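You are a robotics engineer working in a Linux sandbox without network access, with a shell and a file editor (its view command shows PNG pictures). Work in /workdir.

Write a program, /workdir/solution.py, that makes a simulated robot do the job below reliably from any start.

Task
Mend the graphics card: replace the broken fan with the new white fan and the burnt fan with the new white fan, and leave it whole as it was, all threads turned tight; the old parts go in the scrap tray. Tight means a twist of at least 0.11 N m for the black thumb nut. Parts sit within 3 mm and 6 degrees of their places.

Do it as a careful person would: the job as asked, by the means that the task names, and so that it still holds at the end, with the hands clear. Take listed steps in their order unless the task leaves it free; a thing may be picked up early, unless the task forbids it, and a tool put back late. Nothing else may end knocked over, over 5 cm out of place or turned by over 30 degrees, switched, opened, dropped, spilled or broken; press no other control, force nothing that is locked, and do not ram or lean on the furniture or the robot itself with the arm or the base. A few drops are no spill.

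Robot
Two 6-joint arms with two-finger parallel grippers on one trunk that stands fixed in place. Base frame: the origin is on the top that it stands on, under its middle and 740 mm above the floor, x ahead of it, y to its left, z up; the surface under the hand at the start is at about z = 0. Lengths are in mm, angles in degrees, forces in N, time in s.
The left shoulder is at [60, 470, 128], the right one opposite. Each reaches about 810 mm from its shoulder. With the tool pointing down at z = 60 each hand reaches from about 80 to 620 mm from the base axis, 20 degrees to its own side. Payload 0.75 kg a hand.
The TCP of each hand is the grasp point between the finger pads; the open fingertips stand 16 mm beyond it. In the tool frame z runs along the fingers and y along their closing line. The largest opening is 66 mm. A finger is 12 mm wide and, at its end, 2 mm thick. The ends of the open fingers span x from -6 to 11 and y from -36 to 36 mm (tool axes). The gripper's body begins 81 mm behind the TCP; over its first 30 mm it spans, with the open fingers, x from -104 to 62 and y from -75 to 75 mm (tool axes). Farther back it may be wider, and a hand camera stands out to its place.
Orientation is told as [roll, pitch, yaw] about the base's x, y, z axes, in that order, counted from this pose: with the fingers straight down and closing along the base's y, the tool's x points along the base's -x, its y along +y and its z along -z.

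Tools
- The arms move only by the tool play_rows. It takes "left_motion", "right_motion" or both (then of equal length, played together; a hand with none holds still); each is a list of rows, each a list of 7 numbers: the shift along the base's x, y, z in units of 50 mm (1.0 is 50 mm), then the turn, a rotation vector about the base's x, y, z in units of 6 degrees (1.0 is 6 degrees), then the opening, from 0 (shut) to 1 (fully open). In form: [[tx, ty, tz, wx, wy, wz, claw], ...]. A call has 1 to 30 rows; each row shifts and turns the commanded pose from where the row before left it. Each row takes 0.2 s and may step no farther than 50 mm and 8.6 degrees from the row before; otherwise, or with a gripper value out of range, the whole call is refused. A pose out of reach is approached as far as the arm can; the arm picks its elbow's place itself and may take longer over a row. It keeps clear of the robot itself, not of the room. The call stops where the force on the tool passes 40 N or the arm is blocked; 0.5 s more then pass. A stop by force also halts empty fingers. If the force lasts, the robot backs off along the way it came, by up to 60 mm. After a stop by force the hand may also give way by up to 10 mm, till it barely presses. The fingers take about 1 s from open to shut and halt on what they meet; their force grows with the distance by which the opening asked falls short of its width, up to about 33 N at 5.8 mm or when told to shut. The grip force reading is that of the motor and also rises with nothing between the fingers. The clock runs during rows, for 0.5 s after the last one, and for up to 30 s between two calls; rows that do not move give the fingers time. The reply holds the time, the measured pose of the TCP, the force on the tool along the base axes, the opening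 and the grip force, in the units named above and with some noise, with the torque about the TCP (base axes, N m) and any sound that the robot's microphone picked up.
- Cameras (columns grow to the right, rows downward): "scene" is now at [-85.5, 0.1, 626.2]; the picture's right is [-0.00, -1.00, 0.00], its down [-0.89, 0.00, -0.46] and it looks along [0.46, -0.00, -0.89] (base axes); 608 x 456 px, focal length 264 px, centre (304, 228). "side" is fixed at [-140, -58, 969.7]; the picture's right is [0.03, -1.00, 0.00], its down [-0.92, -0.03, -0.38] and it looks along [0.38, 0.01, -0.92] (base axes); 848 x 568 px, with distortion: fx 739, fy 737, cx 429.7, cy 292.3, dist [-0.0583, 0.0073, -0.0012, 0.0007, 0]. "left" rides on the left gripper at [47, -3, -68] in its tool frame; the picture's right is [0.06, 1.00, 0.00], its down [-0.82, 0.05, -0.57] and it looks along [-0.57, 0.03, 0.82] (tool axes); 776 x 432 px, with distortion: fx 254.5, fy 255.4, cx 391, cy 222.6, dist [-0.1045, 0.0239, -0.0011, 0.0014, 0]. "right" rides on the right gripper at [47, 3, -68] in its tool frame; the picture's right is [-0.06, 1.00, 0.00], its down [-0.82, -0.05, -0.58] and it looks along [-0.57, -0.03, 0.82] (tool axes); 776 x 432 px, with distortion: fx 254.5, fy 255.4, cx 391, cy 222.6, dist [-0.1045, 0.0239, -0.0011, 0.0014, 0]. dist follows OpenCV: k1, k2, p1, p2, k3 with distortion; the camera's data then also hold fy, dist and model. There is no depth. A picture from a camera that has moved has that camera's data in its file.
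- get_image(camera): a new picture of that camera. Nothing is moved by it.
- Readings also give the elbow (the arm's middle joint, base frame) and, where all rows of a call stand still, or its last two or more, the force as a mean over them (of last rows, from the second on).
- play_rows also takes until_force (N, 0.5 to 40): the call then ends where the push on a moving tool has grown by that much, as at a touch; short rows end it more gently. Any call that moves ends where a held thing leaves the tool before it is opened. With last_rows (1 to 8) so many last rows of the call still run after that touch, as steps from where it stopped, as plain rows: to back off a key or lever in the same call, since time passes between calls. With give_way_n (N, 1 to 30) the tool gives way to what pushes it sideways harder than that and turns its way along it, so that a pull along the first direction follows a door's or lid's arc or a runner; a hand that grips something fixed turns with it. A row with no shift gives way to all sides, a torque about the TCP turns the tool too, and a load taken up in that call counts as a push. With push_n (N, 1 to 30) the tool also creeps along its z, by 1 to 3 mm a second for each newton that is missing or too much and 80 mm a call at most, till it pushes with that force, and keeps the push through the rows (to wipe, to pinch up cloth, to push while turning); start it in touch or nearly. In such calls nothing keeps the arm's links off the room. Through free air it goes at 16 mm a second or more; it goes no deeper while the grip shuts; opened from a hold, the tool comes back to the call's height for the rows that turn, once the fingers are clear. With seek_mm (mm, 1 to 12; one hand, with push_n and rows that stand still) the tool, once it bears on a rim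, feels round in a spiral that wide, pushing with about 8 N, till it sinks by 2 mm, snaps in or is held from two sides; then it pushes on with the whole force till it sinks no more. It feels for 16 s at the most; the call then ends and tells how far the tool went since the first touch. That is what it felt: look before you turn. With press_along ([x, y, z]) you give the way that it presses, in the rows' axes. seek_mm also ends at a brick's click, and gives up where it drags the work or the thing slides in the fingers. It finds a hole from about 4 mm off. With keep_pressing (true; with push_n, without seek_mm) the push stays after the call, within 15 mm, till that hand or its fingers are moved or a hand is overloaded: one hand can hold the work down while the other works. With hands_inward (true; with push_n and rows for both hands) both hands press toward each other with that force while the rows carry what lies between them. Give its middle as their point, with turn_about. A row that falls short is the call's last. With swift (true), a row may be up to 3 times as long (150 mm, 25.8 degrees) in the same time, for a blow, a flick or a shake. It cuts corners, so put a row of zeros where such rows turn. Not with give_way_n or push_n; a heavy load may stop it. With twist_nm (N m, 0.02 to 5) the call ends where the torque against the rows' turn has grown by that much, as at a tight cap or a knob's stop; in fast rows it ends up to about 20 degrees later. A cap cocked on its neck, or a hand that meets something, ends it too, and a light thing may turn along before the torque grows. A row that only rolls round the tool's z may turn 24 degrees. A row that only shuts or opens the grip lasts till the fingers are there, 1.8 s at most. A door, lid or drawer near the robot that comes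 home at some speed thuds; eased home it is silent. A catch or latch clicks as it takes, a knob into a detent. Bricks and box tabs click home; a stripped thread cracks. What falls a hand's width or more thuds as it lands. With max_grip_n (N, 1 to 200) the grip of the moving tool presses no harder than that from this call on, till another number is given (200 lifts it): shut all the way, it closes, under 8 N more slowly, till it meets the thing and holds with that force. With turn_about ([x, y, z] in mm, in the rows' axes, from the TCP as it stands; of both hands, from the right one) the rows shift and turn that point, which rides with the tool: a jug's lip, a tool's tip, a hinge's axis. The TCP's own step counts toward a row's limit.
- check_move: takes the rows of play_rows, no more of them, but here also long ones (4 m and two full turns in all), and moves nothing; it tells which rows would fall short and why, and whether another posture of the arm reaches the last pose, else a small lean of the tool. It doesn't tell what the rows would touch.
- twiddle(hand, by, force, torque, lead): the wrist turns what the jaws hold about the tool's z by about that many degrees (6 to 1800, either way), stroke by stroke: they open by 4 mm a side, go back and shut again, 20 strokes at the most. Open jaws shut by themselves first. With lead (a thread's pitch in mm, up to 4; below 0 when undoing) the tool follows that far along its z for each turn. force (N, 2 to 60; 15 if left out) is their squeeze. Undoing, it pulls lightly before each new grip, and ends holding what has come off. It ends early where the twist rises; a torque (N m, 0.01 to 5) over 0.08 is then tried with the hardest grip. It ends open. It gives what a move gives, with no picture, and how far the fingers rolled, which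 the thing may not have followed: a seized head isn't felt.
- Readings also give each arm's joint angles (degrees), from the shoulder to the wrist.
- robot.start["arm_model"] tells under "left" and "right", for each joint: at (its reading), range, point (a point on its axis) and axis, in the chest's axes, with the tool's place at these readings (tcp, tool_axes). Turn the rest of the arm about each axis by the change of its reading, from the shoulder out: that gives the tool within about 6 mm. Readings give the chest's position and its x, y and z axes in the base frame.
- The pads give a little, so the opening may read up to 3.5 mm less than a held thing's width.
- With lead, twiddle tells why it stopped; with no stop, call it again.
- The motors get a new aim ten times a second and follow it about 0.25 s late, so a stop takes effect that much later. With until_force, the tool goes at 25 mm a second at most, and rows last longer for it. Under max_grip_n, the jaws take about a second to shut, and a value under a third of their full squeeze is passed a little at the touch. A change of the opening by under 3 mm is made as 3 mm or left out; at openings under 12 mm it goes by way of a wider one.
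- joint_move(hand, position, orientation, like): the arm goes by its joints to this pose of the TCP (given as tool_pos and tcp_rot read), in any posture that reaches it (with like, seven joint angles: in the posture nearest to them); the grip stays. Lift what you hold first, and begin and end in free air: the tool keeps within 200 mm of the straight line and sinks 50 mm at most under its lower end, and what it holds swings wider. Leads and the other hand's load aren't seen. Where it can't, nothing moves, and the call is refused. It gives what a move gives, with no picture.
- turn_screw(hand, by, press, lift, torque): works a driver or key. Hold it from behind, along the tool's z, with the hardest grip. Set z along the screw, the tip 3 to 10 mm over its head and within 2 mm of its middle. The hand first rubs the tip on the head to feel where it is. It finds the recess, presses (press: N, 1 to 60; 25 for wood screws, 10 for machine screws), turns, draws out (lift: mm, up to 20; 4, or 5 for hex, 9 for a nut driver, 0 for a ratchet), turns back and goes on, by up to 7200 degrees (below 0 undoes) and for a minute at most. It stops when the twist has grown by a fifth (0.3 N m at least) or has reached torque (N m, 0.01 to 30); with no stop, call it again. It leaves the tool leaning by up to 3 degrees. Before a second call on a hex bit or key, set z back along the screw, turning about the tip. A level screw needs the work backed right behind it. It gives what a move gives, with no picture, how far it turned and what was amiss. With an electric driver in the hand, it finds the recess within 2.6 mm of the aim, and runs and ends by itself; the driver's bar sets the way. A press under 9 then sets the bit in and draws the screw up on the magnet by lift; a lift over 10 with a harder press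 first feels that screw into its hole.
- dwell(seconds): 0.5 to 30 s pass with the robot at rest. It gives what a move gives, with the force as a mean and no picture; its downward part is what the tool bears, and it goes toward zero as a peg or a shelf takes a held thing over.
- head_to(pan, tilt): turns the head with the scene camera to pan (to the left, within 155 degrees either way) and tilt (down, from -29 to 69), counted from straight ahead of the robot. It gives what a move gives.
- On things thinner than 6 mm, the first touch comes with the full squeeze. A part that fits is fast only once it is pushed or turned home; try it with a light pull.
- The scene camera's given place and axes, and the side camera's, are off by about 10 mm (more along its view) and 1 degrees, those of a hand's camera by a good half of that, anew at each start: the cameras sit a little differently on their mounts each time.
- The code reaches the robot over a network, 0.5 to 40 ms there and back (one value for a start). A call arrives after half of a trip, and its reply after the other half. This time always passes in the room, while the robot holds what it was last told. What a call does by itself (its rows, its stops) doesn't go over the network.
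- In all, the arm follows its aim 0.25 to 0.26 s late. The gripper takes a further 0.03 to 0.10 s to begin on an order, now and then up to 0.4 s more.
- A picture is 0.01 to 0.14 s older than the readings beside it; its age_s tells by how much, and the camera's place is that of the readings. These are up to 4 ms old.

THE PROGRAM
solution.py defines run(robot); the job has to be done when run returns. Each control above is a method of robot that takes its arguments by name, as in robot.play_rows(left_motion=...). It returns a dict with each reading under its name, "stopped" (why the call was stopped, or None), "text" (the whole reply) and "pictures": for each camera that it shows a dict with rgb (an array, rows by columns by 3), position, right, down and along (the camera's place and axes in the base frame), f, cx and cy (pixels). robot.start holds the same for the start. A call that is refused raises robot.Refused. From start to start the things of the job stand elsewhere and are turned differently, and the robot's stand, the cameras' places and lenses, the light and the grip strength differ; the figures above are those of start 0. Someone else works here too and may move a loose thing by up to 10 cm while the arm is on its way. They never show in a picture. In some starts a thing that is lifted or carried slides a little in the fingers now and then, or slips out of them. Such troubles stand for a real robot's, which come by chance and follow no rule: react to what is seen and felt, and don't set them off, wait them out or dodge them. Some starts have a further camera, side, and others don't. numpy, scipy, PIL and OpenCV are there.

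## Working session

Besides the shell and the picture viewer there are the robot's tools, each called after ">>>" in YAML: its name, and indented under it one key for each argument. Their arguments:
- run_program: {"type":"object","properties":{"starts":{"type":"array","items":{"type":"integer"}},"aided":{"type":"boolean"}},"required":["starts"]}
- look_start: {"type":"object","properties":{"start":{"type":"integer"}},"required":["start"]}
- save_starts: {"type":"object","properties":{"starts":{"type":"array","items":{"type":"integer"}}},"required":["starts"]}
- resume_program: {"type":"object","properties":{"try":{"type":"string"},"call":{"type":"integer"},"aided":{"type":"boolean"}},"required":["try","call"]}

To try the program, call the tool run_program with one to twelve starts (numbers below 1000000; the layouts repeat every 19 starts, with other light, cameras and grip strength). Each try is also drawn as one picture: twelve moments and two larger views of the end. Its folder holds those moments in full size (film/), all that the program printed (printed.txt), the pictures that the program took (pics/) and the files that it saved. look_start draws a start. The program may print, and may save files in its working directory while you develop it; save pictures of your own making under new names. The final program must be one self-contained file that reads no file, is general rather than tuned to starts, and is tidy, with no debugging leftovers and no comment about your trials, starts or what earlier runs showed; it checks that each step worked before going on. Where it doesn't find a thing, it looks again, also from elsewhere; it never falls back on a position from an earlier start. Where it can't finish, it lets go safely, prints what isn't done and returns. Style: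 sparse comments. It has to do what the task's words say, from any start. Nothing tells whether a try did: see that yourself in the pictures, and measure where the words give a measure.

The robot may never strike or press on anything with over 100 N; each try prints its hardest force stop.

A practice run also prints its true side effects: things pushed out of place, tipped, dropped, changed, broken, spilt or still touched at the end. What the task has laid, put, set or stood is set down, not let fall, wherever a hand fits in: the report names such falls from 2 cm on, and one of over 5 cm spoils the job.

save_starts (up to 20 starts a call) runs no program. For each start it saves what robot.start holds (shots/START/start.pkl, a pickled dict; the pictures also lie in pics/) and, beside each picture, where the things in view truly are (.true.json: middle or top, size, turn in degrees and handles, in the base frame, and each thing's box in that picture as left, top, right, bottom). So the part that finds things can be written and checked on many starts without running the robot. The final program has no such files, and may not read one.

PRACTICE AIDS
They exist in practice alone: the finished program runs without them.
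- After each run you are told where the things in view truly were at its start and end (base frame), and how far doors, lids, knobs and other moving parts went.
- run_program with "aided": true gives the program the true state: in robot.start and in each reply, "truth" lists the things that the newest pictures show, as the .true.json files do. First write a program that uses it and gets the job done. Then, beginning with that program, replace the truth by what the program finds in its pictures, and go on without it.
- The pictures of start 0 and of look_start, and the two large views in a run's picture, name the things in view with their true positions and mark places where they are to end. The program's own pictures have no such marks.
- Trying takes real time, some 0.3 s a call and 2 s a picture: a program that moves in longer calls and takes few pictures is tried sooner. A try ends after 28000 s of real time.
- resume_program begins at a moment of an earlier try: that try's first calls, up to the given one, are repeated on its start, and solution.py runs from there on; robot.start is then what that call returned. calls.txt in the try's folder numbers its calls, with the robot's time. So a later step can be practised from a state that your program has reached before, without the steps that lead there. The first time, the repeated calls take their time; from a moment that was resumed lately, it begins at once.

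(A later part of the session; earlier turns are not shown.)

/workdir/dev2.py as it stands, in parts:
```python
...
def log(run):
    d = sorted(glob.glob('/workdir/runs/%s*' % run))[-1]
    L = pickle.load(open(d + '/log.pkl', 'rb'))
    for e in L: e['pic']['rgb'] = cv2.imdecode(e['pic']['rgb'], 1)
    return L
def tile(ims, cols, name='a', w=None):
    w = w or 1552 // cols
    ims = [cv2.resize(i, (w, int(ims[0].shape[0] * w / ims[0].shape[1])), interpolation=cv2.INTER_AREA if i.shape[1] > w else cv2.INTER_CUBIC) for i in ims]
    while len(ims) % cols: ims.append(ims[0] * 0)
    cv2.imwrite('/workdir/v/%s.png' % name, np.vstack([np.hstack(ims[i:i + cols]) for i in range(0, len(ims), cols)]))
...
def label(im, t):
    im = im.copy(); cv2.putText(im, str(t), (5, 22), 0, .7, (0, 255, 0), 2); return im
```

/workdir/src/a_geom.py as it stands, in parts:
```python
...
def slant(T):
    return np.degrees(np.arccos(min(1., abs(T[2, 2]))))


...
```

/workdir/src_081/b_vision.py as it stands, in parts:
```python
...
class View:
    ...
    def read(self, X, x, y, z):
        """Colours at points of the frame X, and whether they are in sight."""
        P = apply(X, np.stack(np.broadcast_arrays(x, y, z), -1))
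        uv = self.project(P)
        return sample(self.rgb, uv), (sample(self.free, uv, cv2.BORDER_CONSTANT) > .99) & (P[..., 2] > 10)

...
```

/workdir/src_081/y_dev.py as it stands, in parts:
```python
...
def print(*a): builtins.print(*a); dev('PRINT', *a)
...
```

>>> run_program:
  starts: [86,132,157,80,75,82,83,84,85,87,88,89]
  aided: true

```text
start 86: the program ran to its end; ended at 788 s after 653 calls; force stops 0; side effects: none; picture: runs/083_start86/film.png
truly, at the start (base frame, mm): clamped graphics card middle [170.0, 123.0, 36.0], turned -103.0 degrees; white fan middle [254.0, 428.0, 10.0], turned 154.0 degrees; white fan middle [170.0, 123.0, 54.0], turned -103.0 degrees; white fan middle [201.0, 365.0, 10.0], turned -120.0 degrees; red shroud middle [170.0, 123.0, 59.0], turned -103.0 degrees; black thumb nut middle [194.0, 219.0, 72.0], turned -103.0 degrees; black thumb nut middle [147.0, 27.0, 72.0], turned -103.0 degrees; broken fan middle [184.0, 179.0, 54.0], turned -103.0 degrees; burnt fan middle [157.0, 67.0, 54.0], turned -103.0 degrees; vga scrap top [234.0, -152.0, 4.0], turned -57.0 degrees; graphics card leaflet middle [465.0, 155.0, 133.0], turned -83.0 degrees; spares tray middle [222.0, 401.0, 6.0], turned -120.0 degrees; scrap tray middle [234.0, -152.0, 14.0], turned -57.0 degrees
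truly, at the end (base frame, mm): clamped graphics card middle [170.0, 123.0, 36.0], turned -104.0 degrees; white fan middle [184.0, 179.0, 54.0], turned 76.0 degrees; white fan middle [170.0, 123.0, 54.0], turned -104.0 degrees; white fan middle [156.0, 67.0, 54.0], turned -104.0 degrees; red shroud middle [170.0, 122.0, 59.0], turned -104.0 degrees; black thumb nut middle [194.0, 219.0, 72.0], turned -79.0 degrees; black thumb nut middle [146.0, 27.0, 72.0], turned -77.0 degrees; broken fan middle [214.0, -121.0, 10.0], turned -57.0 degrees; burnt fan middle [253.0, -181.0, 10.0], turned -57.0 degrees; vga scrap top [234.0, -152.0, 4.0], turned -57.0 degrees; yellow cloth middle [293.0, -487.0, 18.0], its own corners [[178.0, -502.0, 2.0], [280.0, -482.0, 1.0], [345.0, -409.0, 6.0], [255.0, -539.0, 2.0]], 22% lying open; spares tray middle [222.0, 401.0, 6.0], turned -120.0 degrees; graphics card leaflet middle [465.0, 155.0, 133.0], turned -83.0 degrees; scrap tray middle [234.0, -152.0, 14.0], turned -57.0 degrees; wash basket middle [350.0, 805.0, 35.0], turned -90.0 degrees
wake: the arm falls far short of its aim
The graphics card is mended.

start 132: the program ran to its end; ended at 966 s after 775 calls; force stops 0; side effects: none; picture: runs/083_start132/film.png
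truly, at the start (base frame, mm): clamped graphics card middle [269.0, -95.0, 36.0], turned -92.0 degrees; white fan middle [187.0, 279.0, 10.0], turned -92.0 degrees; white fan middle [269.0, -95.0, 54.0], turned -92.0 degrees; white fan middle [184.0, 195.0, 10.0], turned -92.0 degrees; red shroud middle [269.0, -95.0, 59.0], turned -92.0 degrees; black thumb nut middle [273.0, 4.0, 72.0], turned -92.0 degrees; black thumb nut middle [265.0, -194.0, 72.0], turned -92.0 degrees; broken fan middle [272.0, -37.0, 54.0], turned -92.0 degrees; burnt fan middle [267.0, -153.0, 54.0], turned -92.0 degrees; vga scrap top [235.0, -373.0, 4.0], turned -66.0 degrees; graphics card leaflet middle [488.0, -105.0, 133.0], turned -82.0 degrees; scrap tray middle [235.0, -373.0, 14.0], turned -66.0 degrees; spares tray middle [186.0, 237.0, 6.0], turned -92.0 degrees; yellow cloth middle [293.0, -687.0, 18.0], its own corners [[178.0, -702.0, 2.0], [280.0, -682.0, 1.0], [345.0, -609.0, 6.0], [255.0, -739.0, 2.0]], 22% lying open
truly, at the end (base frame, mm): clamped graphics card middle [269.0, -95.0, 36.0], turned -92.0 degrees; white fan middle [272.0, -37.0, 54.0], turned -92.0 degrees; white fan middle [269.0, -95.0, 54.0], turned -92.0 degrees; white fan middle [267.0, -153.0, 54.0], turned -92.0 degrees; red shroud middle [269.0, -94.0, 59.0], turned -92.0 degrees; black thumb nut middle [273.0, 4.0, 72.0], turned -75.0 degrees; black thumb nut middle [265.0, -194.0, 72.0], turned 22.0 degrees; broken fan middle [222.0, -336.0, 10.0], turned -66.0 degrees; burnt fan middle [252.0, -405.0, 10.0], turned 114.0 degrees; vga scrap top [235.0, -373.0, 4.0], turned -66.0 degrees; scrap tray middle [235.0, -373.0, 14.0], turned -66.0 degrees; orange staff t-shirt middle [327.0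, 597.0, 48.0], its own corners (two of the hem, then the upper outer ends) [[336.0, 503.0, 8.0], [308.0, 607.0, 6.0], [457.0, 517.0, 16.0], [268.0, 528.0, 5.0]], the middle of its top edge [360.0, 708.0, 8.0], 12% lying open; wash basket middle [350.0, 605.0, 35.0], turned -90.0 degrees; yellow cloth middle [293.0, -687.0, 18.0], its own corners [[178.0, -702.0, 2.0], [280.0, -682.0, 1.0], [345.0, -609.0, 6.0], [255.0, -739.0, 2.0]], 22% lying open; spares tray middle [180.0, 236.0, 6.0], turned -93.0 degrees; graphics card leaflet middle [488.0, -105.0, 133.0], turned -82.0 degrees
fit_fan: the graphics card is not to be seen
The graphics card is mended.

start 157: the program ran to its end; ended at 773 s after 622 calls; force stops 0; side effects: none; picture: runs/083_start157/film.png
truly, at the start (base frame, mm): clamped graphics card middle [158.0, -24.0, 36.0], turned -96.0 degrees; white fan middle [194.0, 311.0, 10.0], turned -96.0 degrees; white fan middle [158.0, -24.0, 54.0], turned -96.0 degrees; white fan middle [203.0, 227.0, 10.0], turned 165.0 degrees; red shroud middle [158.0, -24.0, 59.0], turned -96.0 degrees; black thumb nut middle [168.0, 75.0, 72.0], turned -96.0 degrees; black thumb nut middle [148.0, -122.0, 72.0], turned -96.0 degrees; broken fan middle [164.0, 34.0, 54.0], turned -96.0 degrees; burnt fan middle [152.0, -82.0, 54.0], turned -96.0 degrees; vga scrap top [192.0, -297.0, 4.0], turned -113.0 degrees; graphics card leaflet middle [427.0, 120.0, 133.0], turned -108.0 degrees; scrap tray middle [192.0, -297.0, 14.0], turned -113.0 degrees; spares tray middle [190.0, 269.0, 6.0], turned -96.0 degrees; yellow cloth middle [293.0, -637.0, 18.0], its own corners [[178.0, -652.0, 2.0], [280.0, -632.0, 1.0], [345.0, -559.0, 6.0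], [255.0, -689.0, 2.0]], 22% lying open
truly, at the end (base frame, mm): clamped graphics card middle [158.0, -24.0, 36.0], turned -96.0 degrees; white fan middle [164.0, 33.0, 54.0], turned -96.0 degrees; white fan middle [158.0, -24.0, 54.0], turned -96.0 degrees; white fan middle [152.0, -82.0, 54.0], turned -96.0 degrees; red shroud middle [158.0, -23.0, 59.0], turned -95.0 degrees; black thumb nut middle [168.0, 74.0, 72.0], turned -56.0 degrees; black thumb nut middle [148.0, -123.0, 72.0], turned -7.0 degrees; broken fan middle [207.0, -263.0, 10.0], turned -113.0 degrees; burnt fan middle [180.0, -330.0, 10.0], turned -114.0 degrees; vga scrap top [192.0, -297.0, 4.0], turned -113.0 degrees; orange staff t-shirt middle [327.0, 647.0, 48.0], its own corners (two of the hem, then the upper outer ends) [[336.0, 553.0, 8.0], [308.0, 657.0, 6.0], [457.0, 567.0, 16.0], [268.0, 578.0, 5.0]], the middle of its top edge [360.0, 758.0, 8.0], 12% lying open; scrap tray middle [192.0, -297.0, 14.0], turned -113.0 degrees; yellow cloth middle [293.0, -637.0, 18.0], its own corners [[178.0, -652.0, 2.0], [280.0, -632.0, 1.0], [345.0, -559.0, 6.0], [255.0, -689.0, 2.0]], 22% lying open; wash basket middle [350.0, 655.0, 35.0], turned -90.0 degrees; spares tray middle [190.0, 269.0, 6.0], turned -96.0 degrees; graphics card leaflet middle [427.0, 120.0, 133.0], turned -108.0 degrees
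The graphics card is mended.

start 80: the program ran to its end; ended at 848 s after 674 calls; force stops 0; side effects: none; picture: runs/083_start80/film.png
truly, at the start (base frame, mm): clamped graphics card middle [138.0, -31.0, 36.0], turned -90.0 degrees; white fan middle [212.0, 361.0, 10.0], turned -95.0 degrees; white fan middle [138.0, -31.0, 54.0], turned -90.0 degrees; white fan middle [205.0, 277.0, 10.0], turned -95.0 degrees; red shroud middle [138.0, -31.0, 59.0], turned -90.0 degrees; black thumb nut middle [137.0, 68.0, 72.0], turned -90.0 degrees; black thumb nut middle [138.0, -130.0, 72.0], turned -90.0 degrees; broken fan middle [137.0, 27.0, 54.0], turned -90.0 degrees; burnt fan middle [138.0, -89.0, 54.0], turned -90.0 degrees; vga scrap top [207.0, -299.0, 4.0], turned -108.0 degrees; orange staff t-shirt middle [327.0, 647.0, 48.0], its own corners (two of the hem, then the upper outer ends) [[336.0, 553.0, 8.0], [308.0, 657.0, 6.0], [457.0, 567.0, 16.0], [268.0, 578.0, 5.0]], the middle of its top edge [360.0, 758.0, 8.0], 12% lying open; wash basket middle [350.0, 655.0, 35.0], turned -90.0 degrees; yellow cloth middle [293.0, -637.0, 18.0], its own corners [[178.0, -652.0, 2.0], [280.0, -632.0, 1.0], [345.0, -559.0, 6.0], [255.0, -689.0, 2.0]], 22% lying open; scrap tray middle [207.0, -299.0, 14.0], turned -108.0 degrees; spares tray middle [209.0, 319.0, 6.0], turned -95.0 degrees; graphics card leaflet middle [400.0, 112.0, 133.0], turned -85.0 degrees
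truly, at the end (base frame, mm): clamped graphics card middle [137.0, -30.0, 36.0], turned -89.0 degrees; white fan middle [137.0, 27.0, 54.0], turned -89.0 degrees; white fan middle [137.0, -30.0, 54.0], turned -89.0 degrees; white fan middle [138.0, -89.0, 54.0], turned -89.0 degrees; red shroud middle [137.0, -30.0, 59.0], turned -89.0 degrees; black thumb nut middle [136.0, 69.0, 72.0], turned -84.0 degrees; black thumb nut middle [138.0, -129.0, 72.0], turned 5.0 degrees; broken fan middle [221.0, -259.0, 10.0], turned -108.0 degrees; burnt fan middle [198.0, -337.0, 10.0], turned -108.0 degrees; vga scrap top [207.0, -298.0, 4.0], turned -108.0 degrees; orange staff t-shirt middle [327.0, 647.0, 48.0], its own corners (two of the hem, then the upper outer ends) [[336.0, 553.0, 8.0], [308.0, 657.0, 6.0], [457.0, 567.0, 16.0], [268.0, 578.0, 5.0]], the middle of its top edge [360.0, 758.0, 8.0], 12% lying open; scrap tray middle [207.0, -298.0, 14.0], turned -108.0 degrees; spares tray middle [209.0, 319.0, 6.0], turned -95.0 degrees; yellow cloth middle [293.0, -637.0, 18.0], its own corners [[178.0, -652.0, 2.0], [280.0, -632.0, 1.0], [345.0, -559.0, 6.0], [255.0, -689.0, 2.0]], 22% lying open; wash basket middle [350.0, 655.0, 35.0], turned -90.0 degrees; graphics card leaflet middle [400.0, 112.0, 133.0], turned -85.0 degrees
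take_off_nut: the thumb nut slipped out of the fingers
take_off_nut: the thumb nut is on its stud
The graphics card is mended.

start 75: the program ran to its end; ended at 811 s after 631 calls; force stops 0; side effects: none; picture: runs/083_start75/film.png
truly, at the start (base frame, mm): clamped graphics card middle [269.0, -95.0, 36.0], turned -92.0 degrees; white fan middle [187.0, 279.0, 10.0], turned -92.0 degrees; white fan middle [269.0, -95.0, 54.0], turned -92.0 degrees; white fan middle [184.0, 195.0, 10.0], turned -92.0 degrees; red shroud middle [269.0, -95.0, 59.0], turned -92.0 degrees; black thumb nut middle [273.0, 4.0, 72.0], turned -92.0 degrees; black thumb nut middle [265.0, -194.0, 72.0], turned -92.0 degrees; broken fan middle [272.0, -37.0, 54.0], turned -92.0 degrees; burnt fan middle [267.0, -153.0, 54.0], turned -92.0 degrees; vga scrap top [235.0, -373.0, 4.0], turned -66.0 degrees; orange staff t-shirt middle [327.0, 597.0, 48.0], its own corners (two of the hem, then the upper outer ends) [[336.0, 503.0, 8.0], [308.0, 607.0, 6.0], [457.0, 517.0, 16.0], [268.0, 528.0, 5.0]], the middle of its top edge [360.0, 708.0, 8.0], 12% lying open; wash basket middle [350.0, 605.0, 35.0], turned -90.0 degrees; scrap tray middle [235.0, -373.0, 14.0], turned -66.0 degrees; spares tray middle [186.0, 237.0, 6.0], turned -92.0 degrees; graphics card leaflet middle [488.0, -105.0, 133.0], turned -82.0 degrees
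truly, at the end (base frame, mm): clamped graphics card middle [269.0, -95.0, 36.0], turned -92.0 degrees; white fan middle [272.0, -37.0, 54.0], turned -92.0 degrees; white fan middle [269.0, -95.0, 54.0], turned -92.0 degrees; white fan middle [267.0, -153.0, 54.0], turned -92.0 degrees; red shroud middle [270.0, -94.0, 59.0], turned -92.0 degrees; black thumb nut middle [273.0, 4.0, 72.0], turned -72.0 degrees; black thumb nut middle [265.0, -194.0, 72.0], turned 11.0 degrees; broken fan middle [217.0, -339.0, 10.0], turned -66.0 degrees; burnt fan middle [251.0, -410.0, 10.0], turned 115.0 degrees; vga scrap top [235.0, -373.0, 4.0], turned -66.0 degrees; scrap tray middle [235.0, -373.0, 14.0], turned -66.0 degrees; orange staff t-shirt middle [327.0, 597.0, 48.0], its own corners (two of the hem, then the upper outer ends) [[336.0, 503.0, 8.0], [308.0, 607.0, 6.0], [457.0, 517.0, 16.0], [268.0, 528.0, 5.0]], the middle of its top edge [360.0, 708.0, 8.0], 12% lying open; wash basket middle [350.0, 605.0, 35.0], turned -90.0 degrees; yellow cloth middle [293.0, -687.0, 18.0], its own corners [[178.0, -702.0, 2.0], [280.0, -682.0, 1.0], [345.0, -609.0, 6.0], [255.0, -739.0, 2.0]], 22% lying open; spares tray middle [187.0, 236.0, 6.0], turned -92.0 degrees; graphics card leaflet middle [488.0, -105.0, 133.0], turned -82.0 degrees
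The graphics card is mended.

start 82: the program ran to its end; ended at 778 s after 628 calls; force stops 0; side effects: none; picture: runs/083_start82/film.png
truly, at the start (base frame, mm): clamped graphics card middle [222.0, -61.0, 36.0], turned -78.0 degrees; white fan middle [208.0, 263.0, 10.0], turned -97.0 degrees; white fan middle [222.0, -61.0, 54.0], turned -78.0 degrees; white fan middle [197.0, 179.0, 10.0], turned -97.0 degrees; red shroud middle [222.0, -61.0, 59.0], turned -78.0 degrees; black thumb nut middle [202.0, 35.0, 72.0], turned -78.0 degrees; black thumb nut middle [242.0, -158.0, 72.0], turned -78.0 degrees; broken fan middle [210.0, -5.0, 54.0], turned -78.0 degrees; burnt fan middle [234.0, -118.0, 54.0], turned -78.0 degrees; vga scrap top [238.0, -354.0, 4.0], turned -69.0 degrees; graphics card leaflet middle [488.0, 14.0, 133.0], turned -98.0 degrees; spares tray middle [203.0, 221.0, 6.0], turned -97.0 degrees; scrap tray middle [238.0, -354.0, 14.0], turned -69.0 degrees
truly, at the end (base frame, mm): clamped graphics card middle [222.0, -62.0, 36.0], turned -78.0 degrees; white fan middle [210.0, -5.0, 54.0], turned -78.0 degrees; white fan middle [222.0, -62.0, 54.0], turned -78.0 degrees; white fan middle [234.0, -118.0, 54.0], turned -78.0 degrees; red shroud middle [221.0, -62.0, 59.0], turned -78.0 degrees; black thumb nut middle [201.0, 35.0, 72.0], turned -12.0 degrees; black thumb nut middle [242.0, -158.0, 72.0], turned 45.0 degrees; broken fan middle [227.0, -315.0, 10.0], turned -69.0 degrees; burnt fan middle [252.0, -390.0, 10.0], turned -69.0 degrees; vga scrap top [238.0, -354.0, 4.0], turned -69.0 degrees; orange staff t-shirt middle [327.0, 597.0, 48.0], its own corners (two of the hem, then the upper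 outer ends) [[336.0, 503.0, 8.0], [308.0, 607.0, 6.0], [457.0, 517.0, 16.0], [268.0, 528.0, 5.0]], the middle of its top edge [360.0, 708.0, 8.0], 12% lying open; scrap tray middle [238.0, -354.0, 14.0], turned -69.0 degrees; wash basket middle [350.0, 605.0, 35.0], turned -90.0 degrees; yellow cloth middle [293.0, -687.0, 18.0], its own corners [[178.0, -702.0, 2.0], [280.0, -682.0, 1.0], [345.0, -609.0, 6.0], [255.0, -739.0, 2.0]], 22% lying open; spares tray middle [203.0, 221.0, 6.0], turned -97.0 degrees
The graphics card is mended.

start 83: the program ran to its end; ended at 770 s after 630 calls; force stops 0; side effects: none; picture: runs/083_start83/film.png
truly, at the start (base frame, mm): clamped graphics card middle [180.0, 147.0, 36.0], turned -113.0 degrees; white fan middle [239.0, 466.0, 10.0], turned -88.0 degrees; white fan middle [180.0, 147.0, 54.0], turned -113.0 degrees; white fan middle [242.0, 382.0, 10.0], turned -88.0 degrees; red shroud middle [180.0, 147.0, 59.0], turned -113.0 degrees; black thumb nut middle [219.0, 238.0, 72.0], turned -113.0 degrees; black thumb nut middle [142.0, 56.0, 72.0], turned -113.0 degrees; broken fan middle [203.0, 200.0, 54.0], turned -113.0 degrees; burnt fan middle [158.0, 93.0, 54.0], turned -113.0 degrees; vga scrap top [182.0, -180.0, 4.0], turned -83.0 degrees; yellow cloth middle [293.0, -487.0, 18.0], its own corners [[178.0, -502.0, 2.0], [280.0, -482.0, 1.0], [345.0, -409.0, 6.0], [255.0, -539.0, 2.0]], 22% lying open; spares tray middle [240.0, 424.0, 6.0], turned -88.0 degrees; graphics card leaflet middle [450.0, 253.0, 133.0], turned -78.0 degrees; scrap tray middle [182.0, -180.0, 14.0], turned -83.0 degrees; orange staff t-shirt middle [327.0, 797.0, 48.0], its own corners (two of the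 hem, then the upper outer ends) [[336.0, 703.0, 8.0], [308.0, 807.0, 6.0], [457.0, 717.0, 16.0], [268.0, 728.0, 5.0]], the middle of its top edge [360.0, 908.0, 8.0], 12% lying open
truly, at the end (base frame, mm): clamped graphics card middle [180.0, 147.0, 36.0], turned -113.0 degrees; white fan middle [203.0, 200.0, 54.0], turned -113.0 degrees; white fan middle [180.0, 147.0, 54.0], turned -113.0 degrees; white fan middle [157.0, 93.0, 54.0], turned -113.0 degrees; red shroud middle [179.0, 147.0, 59.0], turned -113.0 degrees; black thumb nut middle [218.0, 238.0, 72.0], turned -97.0 degrees; black thumb nut middle [141.0, 56.0, 72.0], turned -67.0 degrees; broken fan middle [177.0, -144.0, 10.0], turned -83.0 degrees; burnt fan middle [188.0, -215.0, 10.0], turned -83.0 degrees; vga scrap top [182.0, -180.0, 4.0], turned -83.0 degrees; yellow cloth middle [293.0, -487.0, 18.0], its own corners [[178.0, -502.0, 2.0], [280.0, -482.0, 1.0], [345.0, -409.0, 6.0], [255.0, -539.0, 2.0]], 22% lying open; spares tray middle [240.0, 424.0, 6.0], turned -88.0 degrees; graphics card leaflet middle [450.0, 253.0, 133.0], turned -78.0 degrees; scrap tray middle [182.0, -180.0, 14.0], turned -83.0 degrees; orange staff t-shirt middle [327.0, 797.0, 48.0], its own corners (two of the hem, then the upper outer ends) [[336.0, 703.0, 8.0], [308.0, 807.0, 6.0], [457.0, 717.0, 16.0], [268.0, 728.0, 5.0]], the middle of its top edge [360.0, 908.0, 8.0], 12% lying open; wash basket middle [350.0, 805.0, 35.0], turned -90.0 degrees
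The graphics card is mended.

start 84: the program ran to its end; ended at 794 s after 648 calls; force stops 0; side effects: none; picture: runs/083_start84/film.png
truly, at the start (base frame, mm): clamped graphics card middle [223.0, 162.0, 36.0], turned -81.0 degrees; white fan middle [239.0, 488.0, 10.0], turned -27.0 degrees; white fan middle [223.0, 162.0, 54.0], turned -81.0 degrees; white fan middle [226.0, 404.0, 10.0], turned -90.0 degrees; red shroud middle [223.0, 162.0, 59.0], turned -81.0 degrees; black thumb nut middle [208.0, 260.0, 72.0], turned -81.0 degrees; black thumb nut middle [238.0, 64.0, 72.0], turned -81.0 degrees; broken fan middle [214.0, 219.0, 54.0], turned -81.0 degrees; burnt fan middle [232.0, 105.0, 54.0], turned -81.0 degrees; vga scrap top [249.0, -144.0, 4.0], turned -79.0 degrees; scrap tray middle [249.0, -144.0, 14.0], turned -79.0 degrees; graphics card leaflet middle [488.0, 141.0, 133.0], turned -102.0 degrees; spares tray middle [226.0, 446.0, 6.0], turned -90.0 degrees
truly, at the end (base frame, mm): clamped graphics card middle [223.0, 162.0, 36.0], turned -81.0 degrees; white fan middle [232.0, 105.0, 54.0], turned -81.0 degrees; white fan middle [223.0, 162.0, 54.0], turned -81.0 degrees; white fan middle [214.0, 220.0, 54.0], turned -172.0 degrees; red shroud middle [223.0, 162.0, 59.0], turned -82.0 degrees; black thumb nut middle [208.0, 260.0, 72.0], turned -47.0 degrees; black thumb nut middle [238.0, 64.0, 72.0], turned -26.0 degrees; broken fan middle [244.0, -112.0, 10.0], turned -79.0 degrees; burnt fan middle [256.0, -180.0, 10.0], turned -79.0 degrees; vga scrap top [249.0, -143.0, 4.0], turned -79.0 degrees; yellow cloth middle [293.0, -487.0, 18.0], its own corners [[178.0, -502.0, 2.0], [280.0, -482.0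, 1.0], [345.0, -409.0, 6.0], [255.0, -539.0, 2.0]], 22% lying open; spares tray middle [227.0, 446.0, 6.0], turned -91.0 degrees; graphics card leaflet middle [488.0, 141.0, 133.0], turned -102.0 degrees; scrap tray middle [249.0, -143.0, 14.0], turned -79.0 degrees; orange staff t-shirt middle [327.0, 797.0, 48.0], its own corners (two of the hem, then the upper outer ends) [[336.0, 703.0, 8.0], [308.0, 807.0, 6.0], [457.0, 717.0, 16.0], [268.0, 728.0, 5.0]], the middle of its top edge [360.0, 908.0, 8.0], 12% lying open; wash basket middle [350.0, 805.0, 35.0], turned -90.0 degrees
fit_fan: something is in the way of the hand
The graphics card is mended.

start 85: the program ran to its end; ended at 811 s after 644 calls; force stops 0; side effects: none; picture: runs/083_start85/film.png
truly, at the start (base frame, mm): clamped graphics card middle [215.0, -56.0, 36.0], turned -83.0 degrees; white fan middle [182.0, 294.0, 10.0], turned -88.0 degrees; white fan middle [215.0, -56.0, 54.0], turned -83.0 degrees; white fan middle [184.0, 210.0, 10.0], turned -88.0 degrees; red shroud middle [215.0, -56.0, 59.0], turned -83.0 degrees; black thumb nut middle [203.0, 42.0, 72.0], turned -83.0 degrees; black thumb nut middle [226.0, -154.0, 72.0], turned -83.0 degrees; broken fan middle [208.0, 2.0, 54.0], turned -83.0 degrees; burnt fan middle [221.0, -113.0, 54.0], turned -83.0 degrees; vga scrap top [250.0, -376.0, 4.0], turned -62.0 degrees; orange staff t-shirt middle [327.0, 597.0, 48.0], its own corners (two of the hem, then the upper outer ends) [[336.0, 503.0, 8.0], [308.0, 607.0, 6.0], [457.0, 517.0, 16.0], [268.0, 528.0, 5.0]], the middle of its top edge [360.0, 708.0, 8.0], 12% lying open; wash basket middle [350.0, 605.0, 35.0], turned -90.0 degrees;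 scrap tray middle [250.0, -376.0, 14.0], turned -62.0 degrees; spares tray middle [183.0, 252.0, 6.0], turned -88.0 degrees; yellow cloth middle [293.0, -687.0, 18.0], its own corners [[178.0, -702.0, 2.0], [280.0, -682.0, 1.0], [345.0, -609.0, 6.0], [255.0, -739.0, 2.0]], 22% lying open
truly, at the end (base frame, mm): clamped graphics card middle [215.0, -56.0, 36.0], turned -83.0 degrees; white fan middle [208.0, 2.0, 54.0], turned -83.0 degrees; white fan middle [215.0, -56.0, 54.0], turned -83.0 degrees; white fan middle [221.0, -114.0, 54.0], turned -83.0 degrees; red shroud middle [214.0, -55.0, 59.0], turned -83.0 degrees; black thumb nut middle [203.0, 43.0, 72.0], turned -27.0 degrees; black thumb nut middle [226.0, -154.0, 72.0], turned 19.0 degrees; broken fan middle [232.0, -344.0, 10.0], turned -62.0 degrees; burnt fan middle [268.0, -410.0, 10.0], turned 118.0 degrees; vga scrap top [250.0, -376.0, 4.0], turned -62.0 degrees; scrap tray middle [250.0, -376.0, 14.0], turned -62.0 degrees; orange staff t-shirt middle [327.0, 597.0, 48.0], its own corners (two of the hem, then the upper outer ends) [[336.0, 503.0, 8.0], [308.0, 607.0, 6.0], [457.0, 517.0, 16.0], [268.0, 528.0, 5.0]], the middle of its top edge [360.0, 708.0, 8.0], 12% lying open; wash basket middle [350.0, 605.0, 35.0], turned -90.0 degrees; spares tray middle [183.0, 252.0, 6.0], turned -88.0 degrees; yellow cloth middle [293.0, -687.0, 18.0], its own corners [[178.0, -702.0, 2.0], [280.0, -682.0, 1.0], [345.0, -609.0, 6.0], [255.0, -739.0, 2.0]], 22% lying open
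The graphics card is mended.

start 87: the program ran to its end; ended at 848 s after 690 calls; force stops 0; side effects: none; picture: runs/083_start87/film.png
truly, at the start (base frame, mm): clamped graphics card middle [248.0, 30.0, 36.0], turned -101.0 degrees; white fan middle [214.0, 385.0, 10.0], turned -64.0 degrees; white fan middle [248.0, 30.0, 54.0], turned -101.0 degrees; white fan middle [251.0, 310.0, 10.0], turned -64.0 degrees; red shroud middle [248.0, 30.0, 59.0], turned -101.0 degrees; black thumb nut middle [266.0, 127.0, 72.0], turned -101.0 degrees; black thumb nut middle [230.0, -68.0, 72.0], turned -101.0 degrees; broken fan middle [259.0, 87.0, 54.0], turned -101.0 degrees; burnt fan middle [237.0, -27.0, 54.0], turned -101.0 degrees; vga scrap top [214.0, -249.0, 4.0], turned -60.0 degrees; graphics card leaflet middle [485.0, 36.0, 133.0], turned -81.0 degrees; scrap tray middle [214.0, -249.0, 14.0], turned -60.0 degrees; spares tray middle [233.0, 347.0, 6.0], turned -64.0 degrees
truly, at the end (base frame, mm): clamped graphics card middle [248.0, 30.0, 36.0], turned -101.0 degrees; white fan middle [259.0, 87.0, 54.0], turned -101.0 degrees; white fan middle [248.0, 30.0, 54.0], turned -101.0 degrees; white fan middle [237.0, -27.0, 54.0], turned -101.0 degrees; red shroud middle [248.0, 29.0, 59.0], turned -101.0 degrees; black thumb nut middle [266.0, 127.0, 72.0], turned -90.0 degrees; black thumb nut middle [229.0, -67.0, 72.0], turned -1.0 degrees; broken fan middle [195.0, -214.0, 10.0], turned -59.0 degrees; burnt fan middle [228.0, -285.0, 10.0], turned -59.0 degrees; vga scrap top [214.0, -249.0, 4.0], turned -60.0 degrees; yellow cloth middle [293.0, -587.0, 18.0], its own corners [[178.0, -602.0, 2.0], [280.0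, -582.0, 1.0], [345.0, -509.0, 6.0], [255.0, -639.0, 2.0]], 22% lying open; spares tray middle [232.0, 347.0, 6.0], turned -64.0 degrees; scrap tray middle [214.0, -249.0, 14.0], turned -60.0 degrees; orange staff t-shirt middle [327.0, 697.0, 48.0], its own corners (two of the hem, then the upper outer ends) [[336.0, 603.0, 8.0], [308.0, 707.0, 6.0], [457.0, 617.0, 16.0], [268.0, 628.0, 5.0]], the middle of its top edge [360.0, 808.0, 8.0], 12% lying open; wash basket middle [350.0, 705.0, 35.0], turned -90.0 degrees
The graphics card is mended.

start 88: the program ran to its end; ended at 842 s after 677 calls; force stops 0; side effects: none; picture: runs/083_start88/film.png
truly, at the start (base frame, mm): clamped graphics card middle [158.0, 28.0, 36.0], turned -94.0 degrees; white fan middle [187.0, 343.0, 10.0], turned -91.0 degrees; white fan middle [158.0, 28.0, 54.0], turned -94.0 degrees; white fan middle [186.0, 259.0, 10.0], turned -91.0 degrees; red shroud middle [158.0, 28.0, 59.0], turned -94.0 degrees; black thumb nut middle [164.0, 127.0, 72.0], turned -94.0 degrees; black thumb nut middle [151.0, -71.0, 72.0], turned -94.0 degrees; broken fan middle [162.0, 86.0, 54.0], turned -94.0 degrees; burnt fan middle [154.0, -30.0, 54.0], turned -94.0 degrees; vga scrap top [216.0, -259.0, 4.0], turned -69.0 degrees; graphics card leaflet middle [427.0, 95.0, 133.0], turned -72.0 degrees; scrap tray middle [216.0, -259.0, 14.0], turned -69.0 degrees; spares tray middle [186.0, 301.0, 6.0], turned -91.0 degrees
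truly, at the end (base frame, mm): clamped graphics card middle [158.0, 28.0, 36.0], turned -94.0 degrees; white fan middle [162.0, 85.0, 54.0], turned -94.0 degrees; white fan middle [158.0, 28.0, 54.0], turned -94.0 degrees; white fan middle [154.0, -31.0, 54.0], turned -94.0 degrees; red shroud middle [158.0, 27.0, 59.0], turned -94.0 degrees; black thumb nut middle [164.0, 126.0, 72.0], turned -41.0 degrees; black thumb nut middle [151.0, -71.0, 72.0], turned -20.0 degrees; broken fan middle [204.0, -222.0, 10.0], turned -69.0 degrees; burnt fan middle [231.0, -295.0, 10.0], turned -70.0 degrees; vga scrap top [216.0, -258.0, 4.0], turned -69.0 degrees; yellow cloth middle [293.0, -587.0, 18.0], its own corners [[178.0, -602.0, 2.0], [280.0, -582.0, 1.0], [345.0, -509.0, 6.0], [255.0, -639.0, 2.0]], 22% lying open; spares tray middle [186.0, 301.0, 6.0], turned -91.0 degrees; scrap tray middle [216.0, -258.0, 14.0], turned -69.0 degrees; orange staff t-shirt middle [327.0, 697.0, 48.0], its own corners (two of the hem, then the upper outer ends) [[336.0, 603.0, 8.0], [308.0, 707.0, 6.0], [457.0, 617.0, 16.0], [268.0, 628.0, 5.0]], the middle of its top edge [360.0, 808.0, 8.0], 12% lying open; wash basket middle [350.0, 705.0, 35.0], turned -90.0 degrees; graphics card leaflet middle [427.0, 95.0, 133.0], turned -72.0 degrees
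put_on_shroud: the shroud is not to be seen
The graphics card is mended.

start 89: the program ran to its end; ended at 790 s after 625 calls; force stops 0; side effects: none; picture: runs/083_start89/film.png
truly, at the start (base frame, mm): clamped graphics card middle [191.0, 23.0, 36.0], turned -81.0 degrees; white fan middle [196.0, 369.0, 10.0], turned -82.0 degrees; white fan middle [191.0, 23.0, 54.0], turned -81.0 degrees; white fan middle [208.0, 286.0, 10.0], turned -82.0 degrees; red shroud middle [191.0, 23.0, 59.0], turned -81.0 degrees; black thumb nut middle [176.0, 121.0, 72.0], turned -81.0 degrees; black thumb nut middle [206.0, -75.0, 72.0], turned -81.0 degrees; broken fan middle [182.0, 80.0, 54.0], turned -81.0 degrees; burnt fan middle [200.0, -34.0, 54.0], turned -81.0 degrees; vga scrap top [207.0, -289.0, 4.0], turned -119.0 degrees; graphics card leaflet middle [437.0, 11.0, 133.0], turned -85.0 degrees; scrap tray middle [207.0, -289.0, 14.0], turned -119.0 degrees; spares tray middle [202.0, 328.0, 6.0], turned -82.0 degrees
truly, at the end (base frame, mm): clamped graphics card middle [191.0, 23.0, 36.0], turned -81.0 degrees; white fan middle [183.0, 80.0, 54.0], turned -82.0 degrees; white fan middle [191.0, 23.0, 54.0], turned -81.0 degrees; white fan middle [200.0, -34.0, 54.0], turned -82.0 degrees; red shroud middle [191.0, 22.0, 59.0], turned -82.0 degrees; black thumb nut middle [176.0, 121.0, 72.0], turned -24.0 degrees; black thumb nut middle [206.0, -75.0, 72.0], turned 32.0 degrees; broken fan middle [227.0, -256.0, 10.0], turned -119.0 degrees; burnt fan middle [190.0, -323.0, 10.0], turned -119.0 degrees; vga scrap top [208.0, -289.0, 4.0], turned -119.0 degrees; yellow cloth middle [293.0, -587.0, 18.0], its own corners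 [[178.0, -602.0, 2.0], [280.0, -582.0, 1.0], [345.0, -509.0, 6.0], [255.0, -639.0, 2.0]], 22% lying open; spares tray middle [202.0, 328.0, 6.0], turned -82.0 degrees; scrap tray middle [208.0, -289.0, 14.0], turned -119.0 degrees; orange staff t-shirt middle [327.0, 697.0, 48.0], its own corners (two of the hem, then the upper outer ends) [[336.0, 603.0, 8.0], [308.0, 707.0, 6.0], [457.0, 617.0, 16.0], [268.0, 628.0, 5.0]], the middle of its top edge [360.0, 808.0, 8.0], 12% lying open; wash basket middle [350.0, 705.0, 35.0], turned -90.0 degrees
The graphics card is mended.
```

```bash
cd /workdir && head -12 runs/083_start86/dev.txt | cut -c1-150; head -14 runs/083_start86/calls.txt; grep -A9 -m1 "STEP fit_fan" runs/083_start86/dev.txt | cut -c1-200; echo ---- 132; grep -B16 -A8 "PRINT fit_fan" runs/083_start132/dev.txt | cut -c1-210
```

```text
STEP wake t 0.0
   call 0
   mount left [-0.7  -3.99 -1.2   0.42  0.81 -0.26] 1.0
STEP wake t 3.1
   call 4
   FELL SHORT [  -0.1    96.69 -197.98   -0.18  100.27   -0.06]
PRINT wake: the arm falls far short of its aim
STEP wake t 9.8
   call 8
   mount right [ 0.69 -3.18  0.32  0.22  0.23 -0.14] 0.890625
STEP survey t 12.3
   call 12
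1 0.9 s joint_move
2 1.6 s joint_move
3 3.1 s play_rows
4 3.1 s get_image
5 4.6 s joint_move
6 5.7 s joint_move
7 9.1 s play_rows
8 9.8 s joint_move
9 10.6 s joint_move
10 11.4 s joint_move
11 12.3 s play_rows
12 12.3 s get_image
13 13.7 s head_to
14 13.7 s get_image
STEP fit_fan broken t 334.4
   call 256
   candidates new fan [(0.87, [272.0, 445.0]), (0.83, [235.0, -118.0]), (0.82, [215.0, 378.0]), (0.66, [210.0, 140.0]), (0.41, [660.0, 510.0])]
   plan 4 left yaw 90 pitch 0 [0. 3.]
   look #40 left graphics card [(0.97, [0.0, 0.0, 0.0, 0.0])] [(92, 1.0, 0.2)] off [-0.2 -0.6  0.5  2.9  0.6 -0.9] T [ 161.6  120.9   -0.  -104.2    0. ]
   look #41 left graphics card [(1.0, [0.0, 0.0, 0.0, 0.0])] [(99, 0.98, 0.2)] off [-0.2 -0.6  0.6  2.8  0.6 -0.9] T [ 161.7  120.9   -0.  -104.2    0. ]
   look #42 left new fan [(0.97, [32.0, -1.0, 0.0, 18.0]), (0.48, [-8.0, -13.0, 0.0, 18.0])] [(40, 1.0, 0.5), (20, 0.5, 0.6)] off [-0.2 -0.6  0.7  2.8  0.6 -0.9] T [ 249.1  423.6    4.5 -116.6    0. ]
   look #43 left new fan [(0.99, [0.0, -1.0, 0.0, 0.0]), (0.48, [40.0, -18.0, -0.0, -3.0])] [(40, 1.0, 0.4), (21, 0.53, 0.6)] off [-0.2 -0.5  0.5  2.8  0.5 -0.9] T [ 250.1  423.8    4.7 -116.7    0.1]
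   plan 51 left yaw 180 pitch 0 [-3.  0.]
   look #44 left new fan [(1.0, [0.0, 0.0, 0.0, 0.0])] [(40, 1.0, 0.3)] off [-0.1 -0.5  0.5  2.8  0.5 -0.9] T [249.9 423.9   4.7 153.4   0.1]
---- 132
   in tray 36.8 3.4
STEP fit_fan burnt t 457.2
   call 348
   candidates new fan [(0.91, [190.0, 195.0]), (0.8, [300.0, -105.0]), (0.8, [305.0, -45.0]), (0.66, [225.0, -335.0]), (0.5, [668.0, 130.0])]
   plan 37 left yaw 0 pitch 30 [-5.  0.]
   look #53 left graphics card [(0.89, [-2.0, -0.0, -0.0, -1.0])] [(31, 0.97, 0.3)] off [-0.5 -0.2  0.2  2.3 -0.1 -1.3] T [269.2 -95.4  -0.  -93.    0. ]
   NOT SEEN    look #54 left graphics card [(0.0, [0.0, 0.0, 0.0, 0.0])] [(11, 0.92, 0.5)]
   NOT SEEN    look #54 left graphics card [(0.0, [-0.0, 0.0, -9.0, 0.0])] [(0, 0.0, 2.1)]
   candidates graphics card [(0.74, [278.0, -84.0]), (0.45, [395.0, -150.0])]
   candidates graphics card [(0.98, [265.0, -95.0]), (0.64, [382.0, -13.0]), (0.62, [395.0, -142.0])]
   NOT SEEN    look #57 left graphics card [] []
   NOT SEEN    look #57 left graphics card [] []
   NOT SEEN    look #58 left graphics card [] []
   NOT SEEN    look #58 left graphics card [] []
   NOT SEEN    look #59 left graphics card [(0.89, [18.0, -1.0, 0.0, 1.0]), (0.89, [18.0, 0.0, 0.0, -1.0])] [(24, 0.75, 0.2), (24, 0.75, 0.2)]
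   NOT SEEN    look #59 left graphics card [(0.76, [16.0, -2.0, 3.0, 1.0])] [(24, 0.75, 0.2)]
PRINT fit_fan: the graphics card is not to be seen
STEP fit_fan burnt t 493.7
   call 367
   candidates new fan [(0.86, [187.0, 195.0]), (0.79, [305.0, -45.0]), (0.77, [300.0, -105.0]), (0.64, [225.0, -335.0]), (0.48, [662.0, 120.0])]
   plan 37 left yaw 0 pitch 30 [-5.  0.]
   look #61 left graphics card [(0.89, [0.0, -1.0, -0.0, 1.0])] [(30, 0.94, 0.3)] off [-0.5 -0.2  0.2  2.3 -0.1 -1.3] T [268.9 -95.5  -0.  -93.    0. ]
   FELL SHORT [-0.09 -1.26  0.41  0.29 -1.16  0.07]
   look #62 left graphics card [(0.7, [0.0, -1.0, -0.0, 1.0])] [(22, 0.69, 0.2)] off [-0.6 -0.2  0.2  2.2 -0.1 -1.3] T [269.5 -95.5  -0.  -92.9   0. ]
   look #63 left new fan [(0.88, [1.0, -1.0, 0.0, 42.0]), (0.63, [29.0, -32.0, 0.0, 42.0])] [(40, 1.0, 0.4), (20, 0.67, 0.6)] off [-0.6 -0.2  0.3  2.2 -0.1 -1.3] T [185.3 195.4   4.1 -92.3   0. ]
```

```bash
cd /workdir && echo ---- 84; grep -B10 -A14 "PRINT fit_fan" runs/083_start84/dev.txt | cut -c1-200; echo ---- 88;  grep -B12 -A10 "PRINT put_on" runs/083_start88/dev.txt | cut -c1-210
```

```text
---- 84
   plan 25 left yaw 90 pitch 21 [0. 8.]
   look #39 left graphics card [(0.97, [-0.0, -1.0, 0.0, 0.0])] [(92, 1.0, 0.2)] off [ 0.2 -0.3  0.6 -0.7  1.1 -1.8] T [218.  164.5   0.  -80.9   0. ]
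   look #40 left graphics card [(1.0, [0.0, 0.0, 0.0, 0.0])] [(101, 0.96, 0.1)] off [ 0.2 -0.3  0.6 -0.7  1.  -1.8] T [218.2 164.5   0.  -80.9   0. ]
   look #41 left new fan [(0.97, [29.0, 32.0, 0.0, -45.0]), (0.91, [-40.0, -20.0, 0.0, 18.0])] [(40, 1.0, 0.7), (40, 1.0, 0.5)] off [ 0.2 -0.3  0.5 -0.7  1.  -1.8] T [ 220.9  404.3    3.5 -179.9    0.
   look #42 left new fan [(1.0, [0.0, 0.0, 0.0, 0.0])] [(40, 1.0, 0.4)] off [ 0.2 -0.3  0.4 -0.7  1.  -1.8] T [ 221.   404.4    3.6 -179.9    0.1]
   plan 41 left yaw 0 pitch 24 [9. 0.]
   look #43 left new fan [(0.99, [-1.0, 0.0, 0.0, 0.0])] [(40, 1.0, 0.3)] off [ 0.2 -0.3  0.5 -0.7  1.  -1.8] T [220.8 405.    3.8 -90.    0.1]
   settle 2 [ 0.09 -0.31 -1.12  0.12  0.07  0.02]
   FORCE 347.0 [-9.2, 14.7, 29.7]
   FORCE 348.1 [-3.3, 9.2, 20.4]
PRINT fit_fan: something is in the way of the hand
STEP fit_fan broken t 350.8
   call 263
   candidates new fan [(0.93, [227.0, 452.0]), (0.88, [240.0, 152.0]), (0.88, [215.0, 372.0]), (0.74, [243.0, -120.0]), (0.45, [415.0, -57.0])]
   plan 19 left yaw 90 pitch 15 [0. 7.]
   look #45 left graphics card [(1.0, [0.0, 0.0, 0.0, 0.0])] [(96, 1.0, 0.2)] off [ 0.2 -0.3  0.6 -0.8  1.2 -1.8] T [218.  165.3   0.  -80.9   0. ]
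   look #46 left graphics card [(0.99, [0.0, 0.0, 0.0, 0.0])] [(96, 0.95, 0.1)] off [ 0.2 -0.3  0.6 -0.8  1.1 -1.8] T [218.2 165.1   0.  -80.9   0. ]
   look #47 left new fan [(1.0, [39.0, 28.0, 0.0, -45.0]), (0.91, [-29.0, -24.0, 0.0, 18.0])] [(40, 1.0, 0.6), (40, 1.0, 0.4)] off [ 0.2 -0.3  0.5 -0.8  1.1 -1.8] T [ 220.4  404.6    3.5 -180.     0.2
   look #48 left new fan [(1.0, [0.0, -1.0, 0.0, 0.0]), (0.46, [0.0, 40.0, 0.0, 0.0])] [(40, 1.0, 0.4), (20, 0.5, 0.9)] off [ 0.2 -0.3  0.4 -0.8  1.  -1.8] T [221.1 404.7   3.7 180.    0.1]
   plan 58 left yaw 90 pitch 6 [0. 5.]
   look #49 left new fan [(0.95, [0.0, 0.0, 0.0, 0.0])] [(40, 1.0, 0.3)] off [ 0.2 -0.3  0.4 -0.8  1.  -1.8] T [220.8 404.8   3.8 -89.9   0.2]
   settle 1 [-0.01  0.44  0.29  0.11 -0.06  0.13]
   settle 3 [-0.24  0.37 -0.06 -0.1  -0.01  0.46]
   inspect new fan [0] 38 0.95 [-0.16  0.03 -0.49 -0.11 -0.11  0.23]
   settle 4 [-0.33  0.17 -0.98 -0.2   0.36 -0.16]
---- 88
   look #62 left graphics card [(0.85, [0.0, 0.0, 0.0, 0.0])] [(58, 0.98, 0.2)] off [-0.3 -0.2  0.1  3.1 -0.5 -0. ] T [153.1  25.2  -0.  -94.2   0. ]
   NOT SEEN    look #63 left new fan OVERTrue [(0.79, [-10.0, 3.0, 12.0, 0.0]), (0.74, [-4.0, 2.0, 0.0, 0.0])] [(48, 0.44, 0.4), (48, 0.44, 0.4)]
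   look #63 left new fan [(0.98, [1.0, -0.0, 0.0, 0.0])] [(40, 1.0, 0.6)] off [-0.3 -0.2  0.1  3.1 -0.5 -0. ] T [149.  -33.4  47.5 -94.2   0.3]
   fan miss True [ 0.79  0.21 -0.48 -0.32 -0.03  0.01]
STEP put_on_shroud t 501.4
   call 386
   plan 1 left yaw 0 pitch 0 [3. 0.]
   look #64 left graphics card [(0.91, [0.0, 0.0, 0.0, 0.0])] [(115, 0.99, 0.1)] off [-0.3 -0.2 -0.   3.  -0.4 -0. ] T [153.7  24.9  -0.  -94.3   0. ]
   look #65 left graphics card [(0.94, [0.0, 1.0, 0.0, 0.0])] [(113, 0.97, 0.1)] off [-0.3 -0.1 -0.1  3.  -0.3 -0. ] T [153.6  25.1  -0.  -94.3   0. ]
   look #66 left shroud [(0.92, [2.0, 0.0, 0.0, 0.0])] [(148, 1.0, 0.2)] off [-0.3 -0.2  0.1  3.1 -0.6 -0. ] T [  35.4  197.9    0.3 -100.4    0. ]
   plan 1 left yaw 0 pitch 0 [3. 0.]
   NOT SEEN    look #67 left shroud [(0.0, [0.0, 0.0, 0.0, 0.0])] [(0, 0.0, 2.3)]
PRINT put_on_shroud: the shroud is not to be seen
STEP put_on_shroud t 512.6
   call 395
   plan 121 left yaw 0 pitch 0 [3. 0.]
   look #68 left graphics card [(0.95, [0.0, 0.0, 0.0, 0.0])] [(115, 0.99, 0.1)] off [-0.3 -0.1 -0.   3.  -0.1 -0. ] T [152.9  26.2  -0.  -94.3   0. ]
   look #69 left graphics card [(0.95, [0.0, 1.0, 0.0, 0.0])] [(115, 0.99, 0.1)] off [-0.2 -0.2 -0.   3.  -0.2 -0. ] T [153.2  26.   -0.  -94.3   0. ]
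   look #70 left shroud [(0.89, [-28.0, 14.0, -0.0, 0.0])] [(116, 1.0, 0.2)] off [-0.2 -0.3  0.2  3.  -0.4 -0. ] T [  54.6  222.4    0.5 -100.5    0. ]
   look #71 left shroud [(0.92, [0.0, 0.0, 0.0, 0.0])] [(147, 0.99, 0.1)] off [-0.2 -0.3  0.2  3.  -0.5 -0.1] T [  54.8  222.     0.6 -100.6    0. ]
   plan 1 left yaw 0 pitch 0 [3. 0.]
   look #72 left shroud [(0.91, [0.0, 0.0, 0.0, 0.0])] [(147, 1.0, 0.1)] off [-0.2 -0.3  0.1  3.  -0.4 -0.1] T [  54.8  222.3    0.6 -100.6    0.1]
   settle 1 [ 0.67  0.4   0.49  0.28 -0.02  0.24]
```

```bash
cd /workdir && cat > /tmp/v3.py <<'E'
exec(open('/workdir/dev2.py').read())
L=log('083_start132'); M=log('083_start84')
ims=[label(e['pic']['rgb'][...,::-1],t) for e,t in ((L[53],'132 #53'),(L[54],'132 #54'),(L[62],'132 #62'),(M[43],'84 #43'))]
tile(ims,2,w=700)
for e in (L[53],L[54],M[43]): print(e['q'],slant(e['at']),e['at'][:3,3])
E
python3 /tmp/v3.py; for f in runs/08[013]*/dev.txt runs/077*/dev.txt; do awk -v f=$f '/^STEP/{s=$2" "$3} /^   plan/{if(s~/fit_fan|put_on_shroud|scrap/ && $7>=15) print f, s, $2,$3,$5,$7}' $f | awk '{k=$1" "$2" "$3; a[k]=$0} END{for(k in a) print a[k]}'; done | sed 's/runs\///; s/\/dev.txt//' | awk '{n=$1; sub(/.*start/,"",n); print n%19, $0}' | sort -n | cut -c1-70 | column -c 200
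```

```text
[ 70.81  44.42  40.03  -2.49  73.01 -21.34] 22.698196047343068 [ 272.49 -120.46  146.01]
[ 72.02  47.49  40.35  -2.17  64.6  -20.4 ] 27.715361356363058 [ 267.22 -149.74  122.01]
[ 43.9  -10.18 143.24 -17.82  64.55 -33.76] 24.12063498561597 [218.96 396.83  46.13]bash: column: command not found
```

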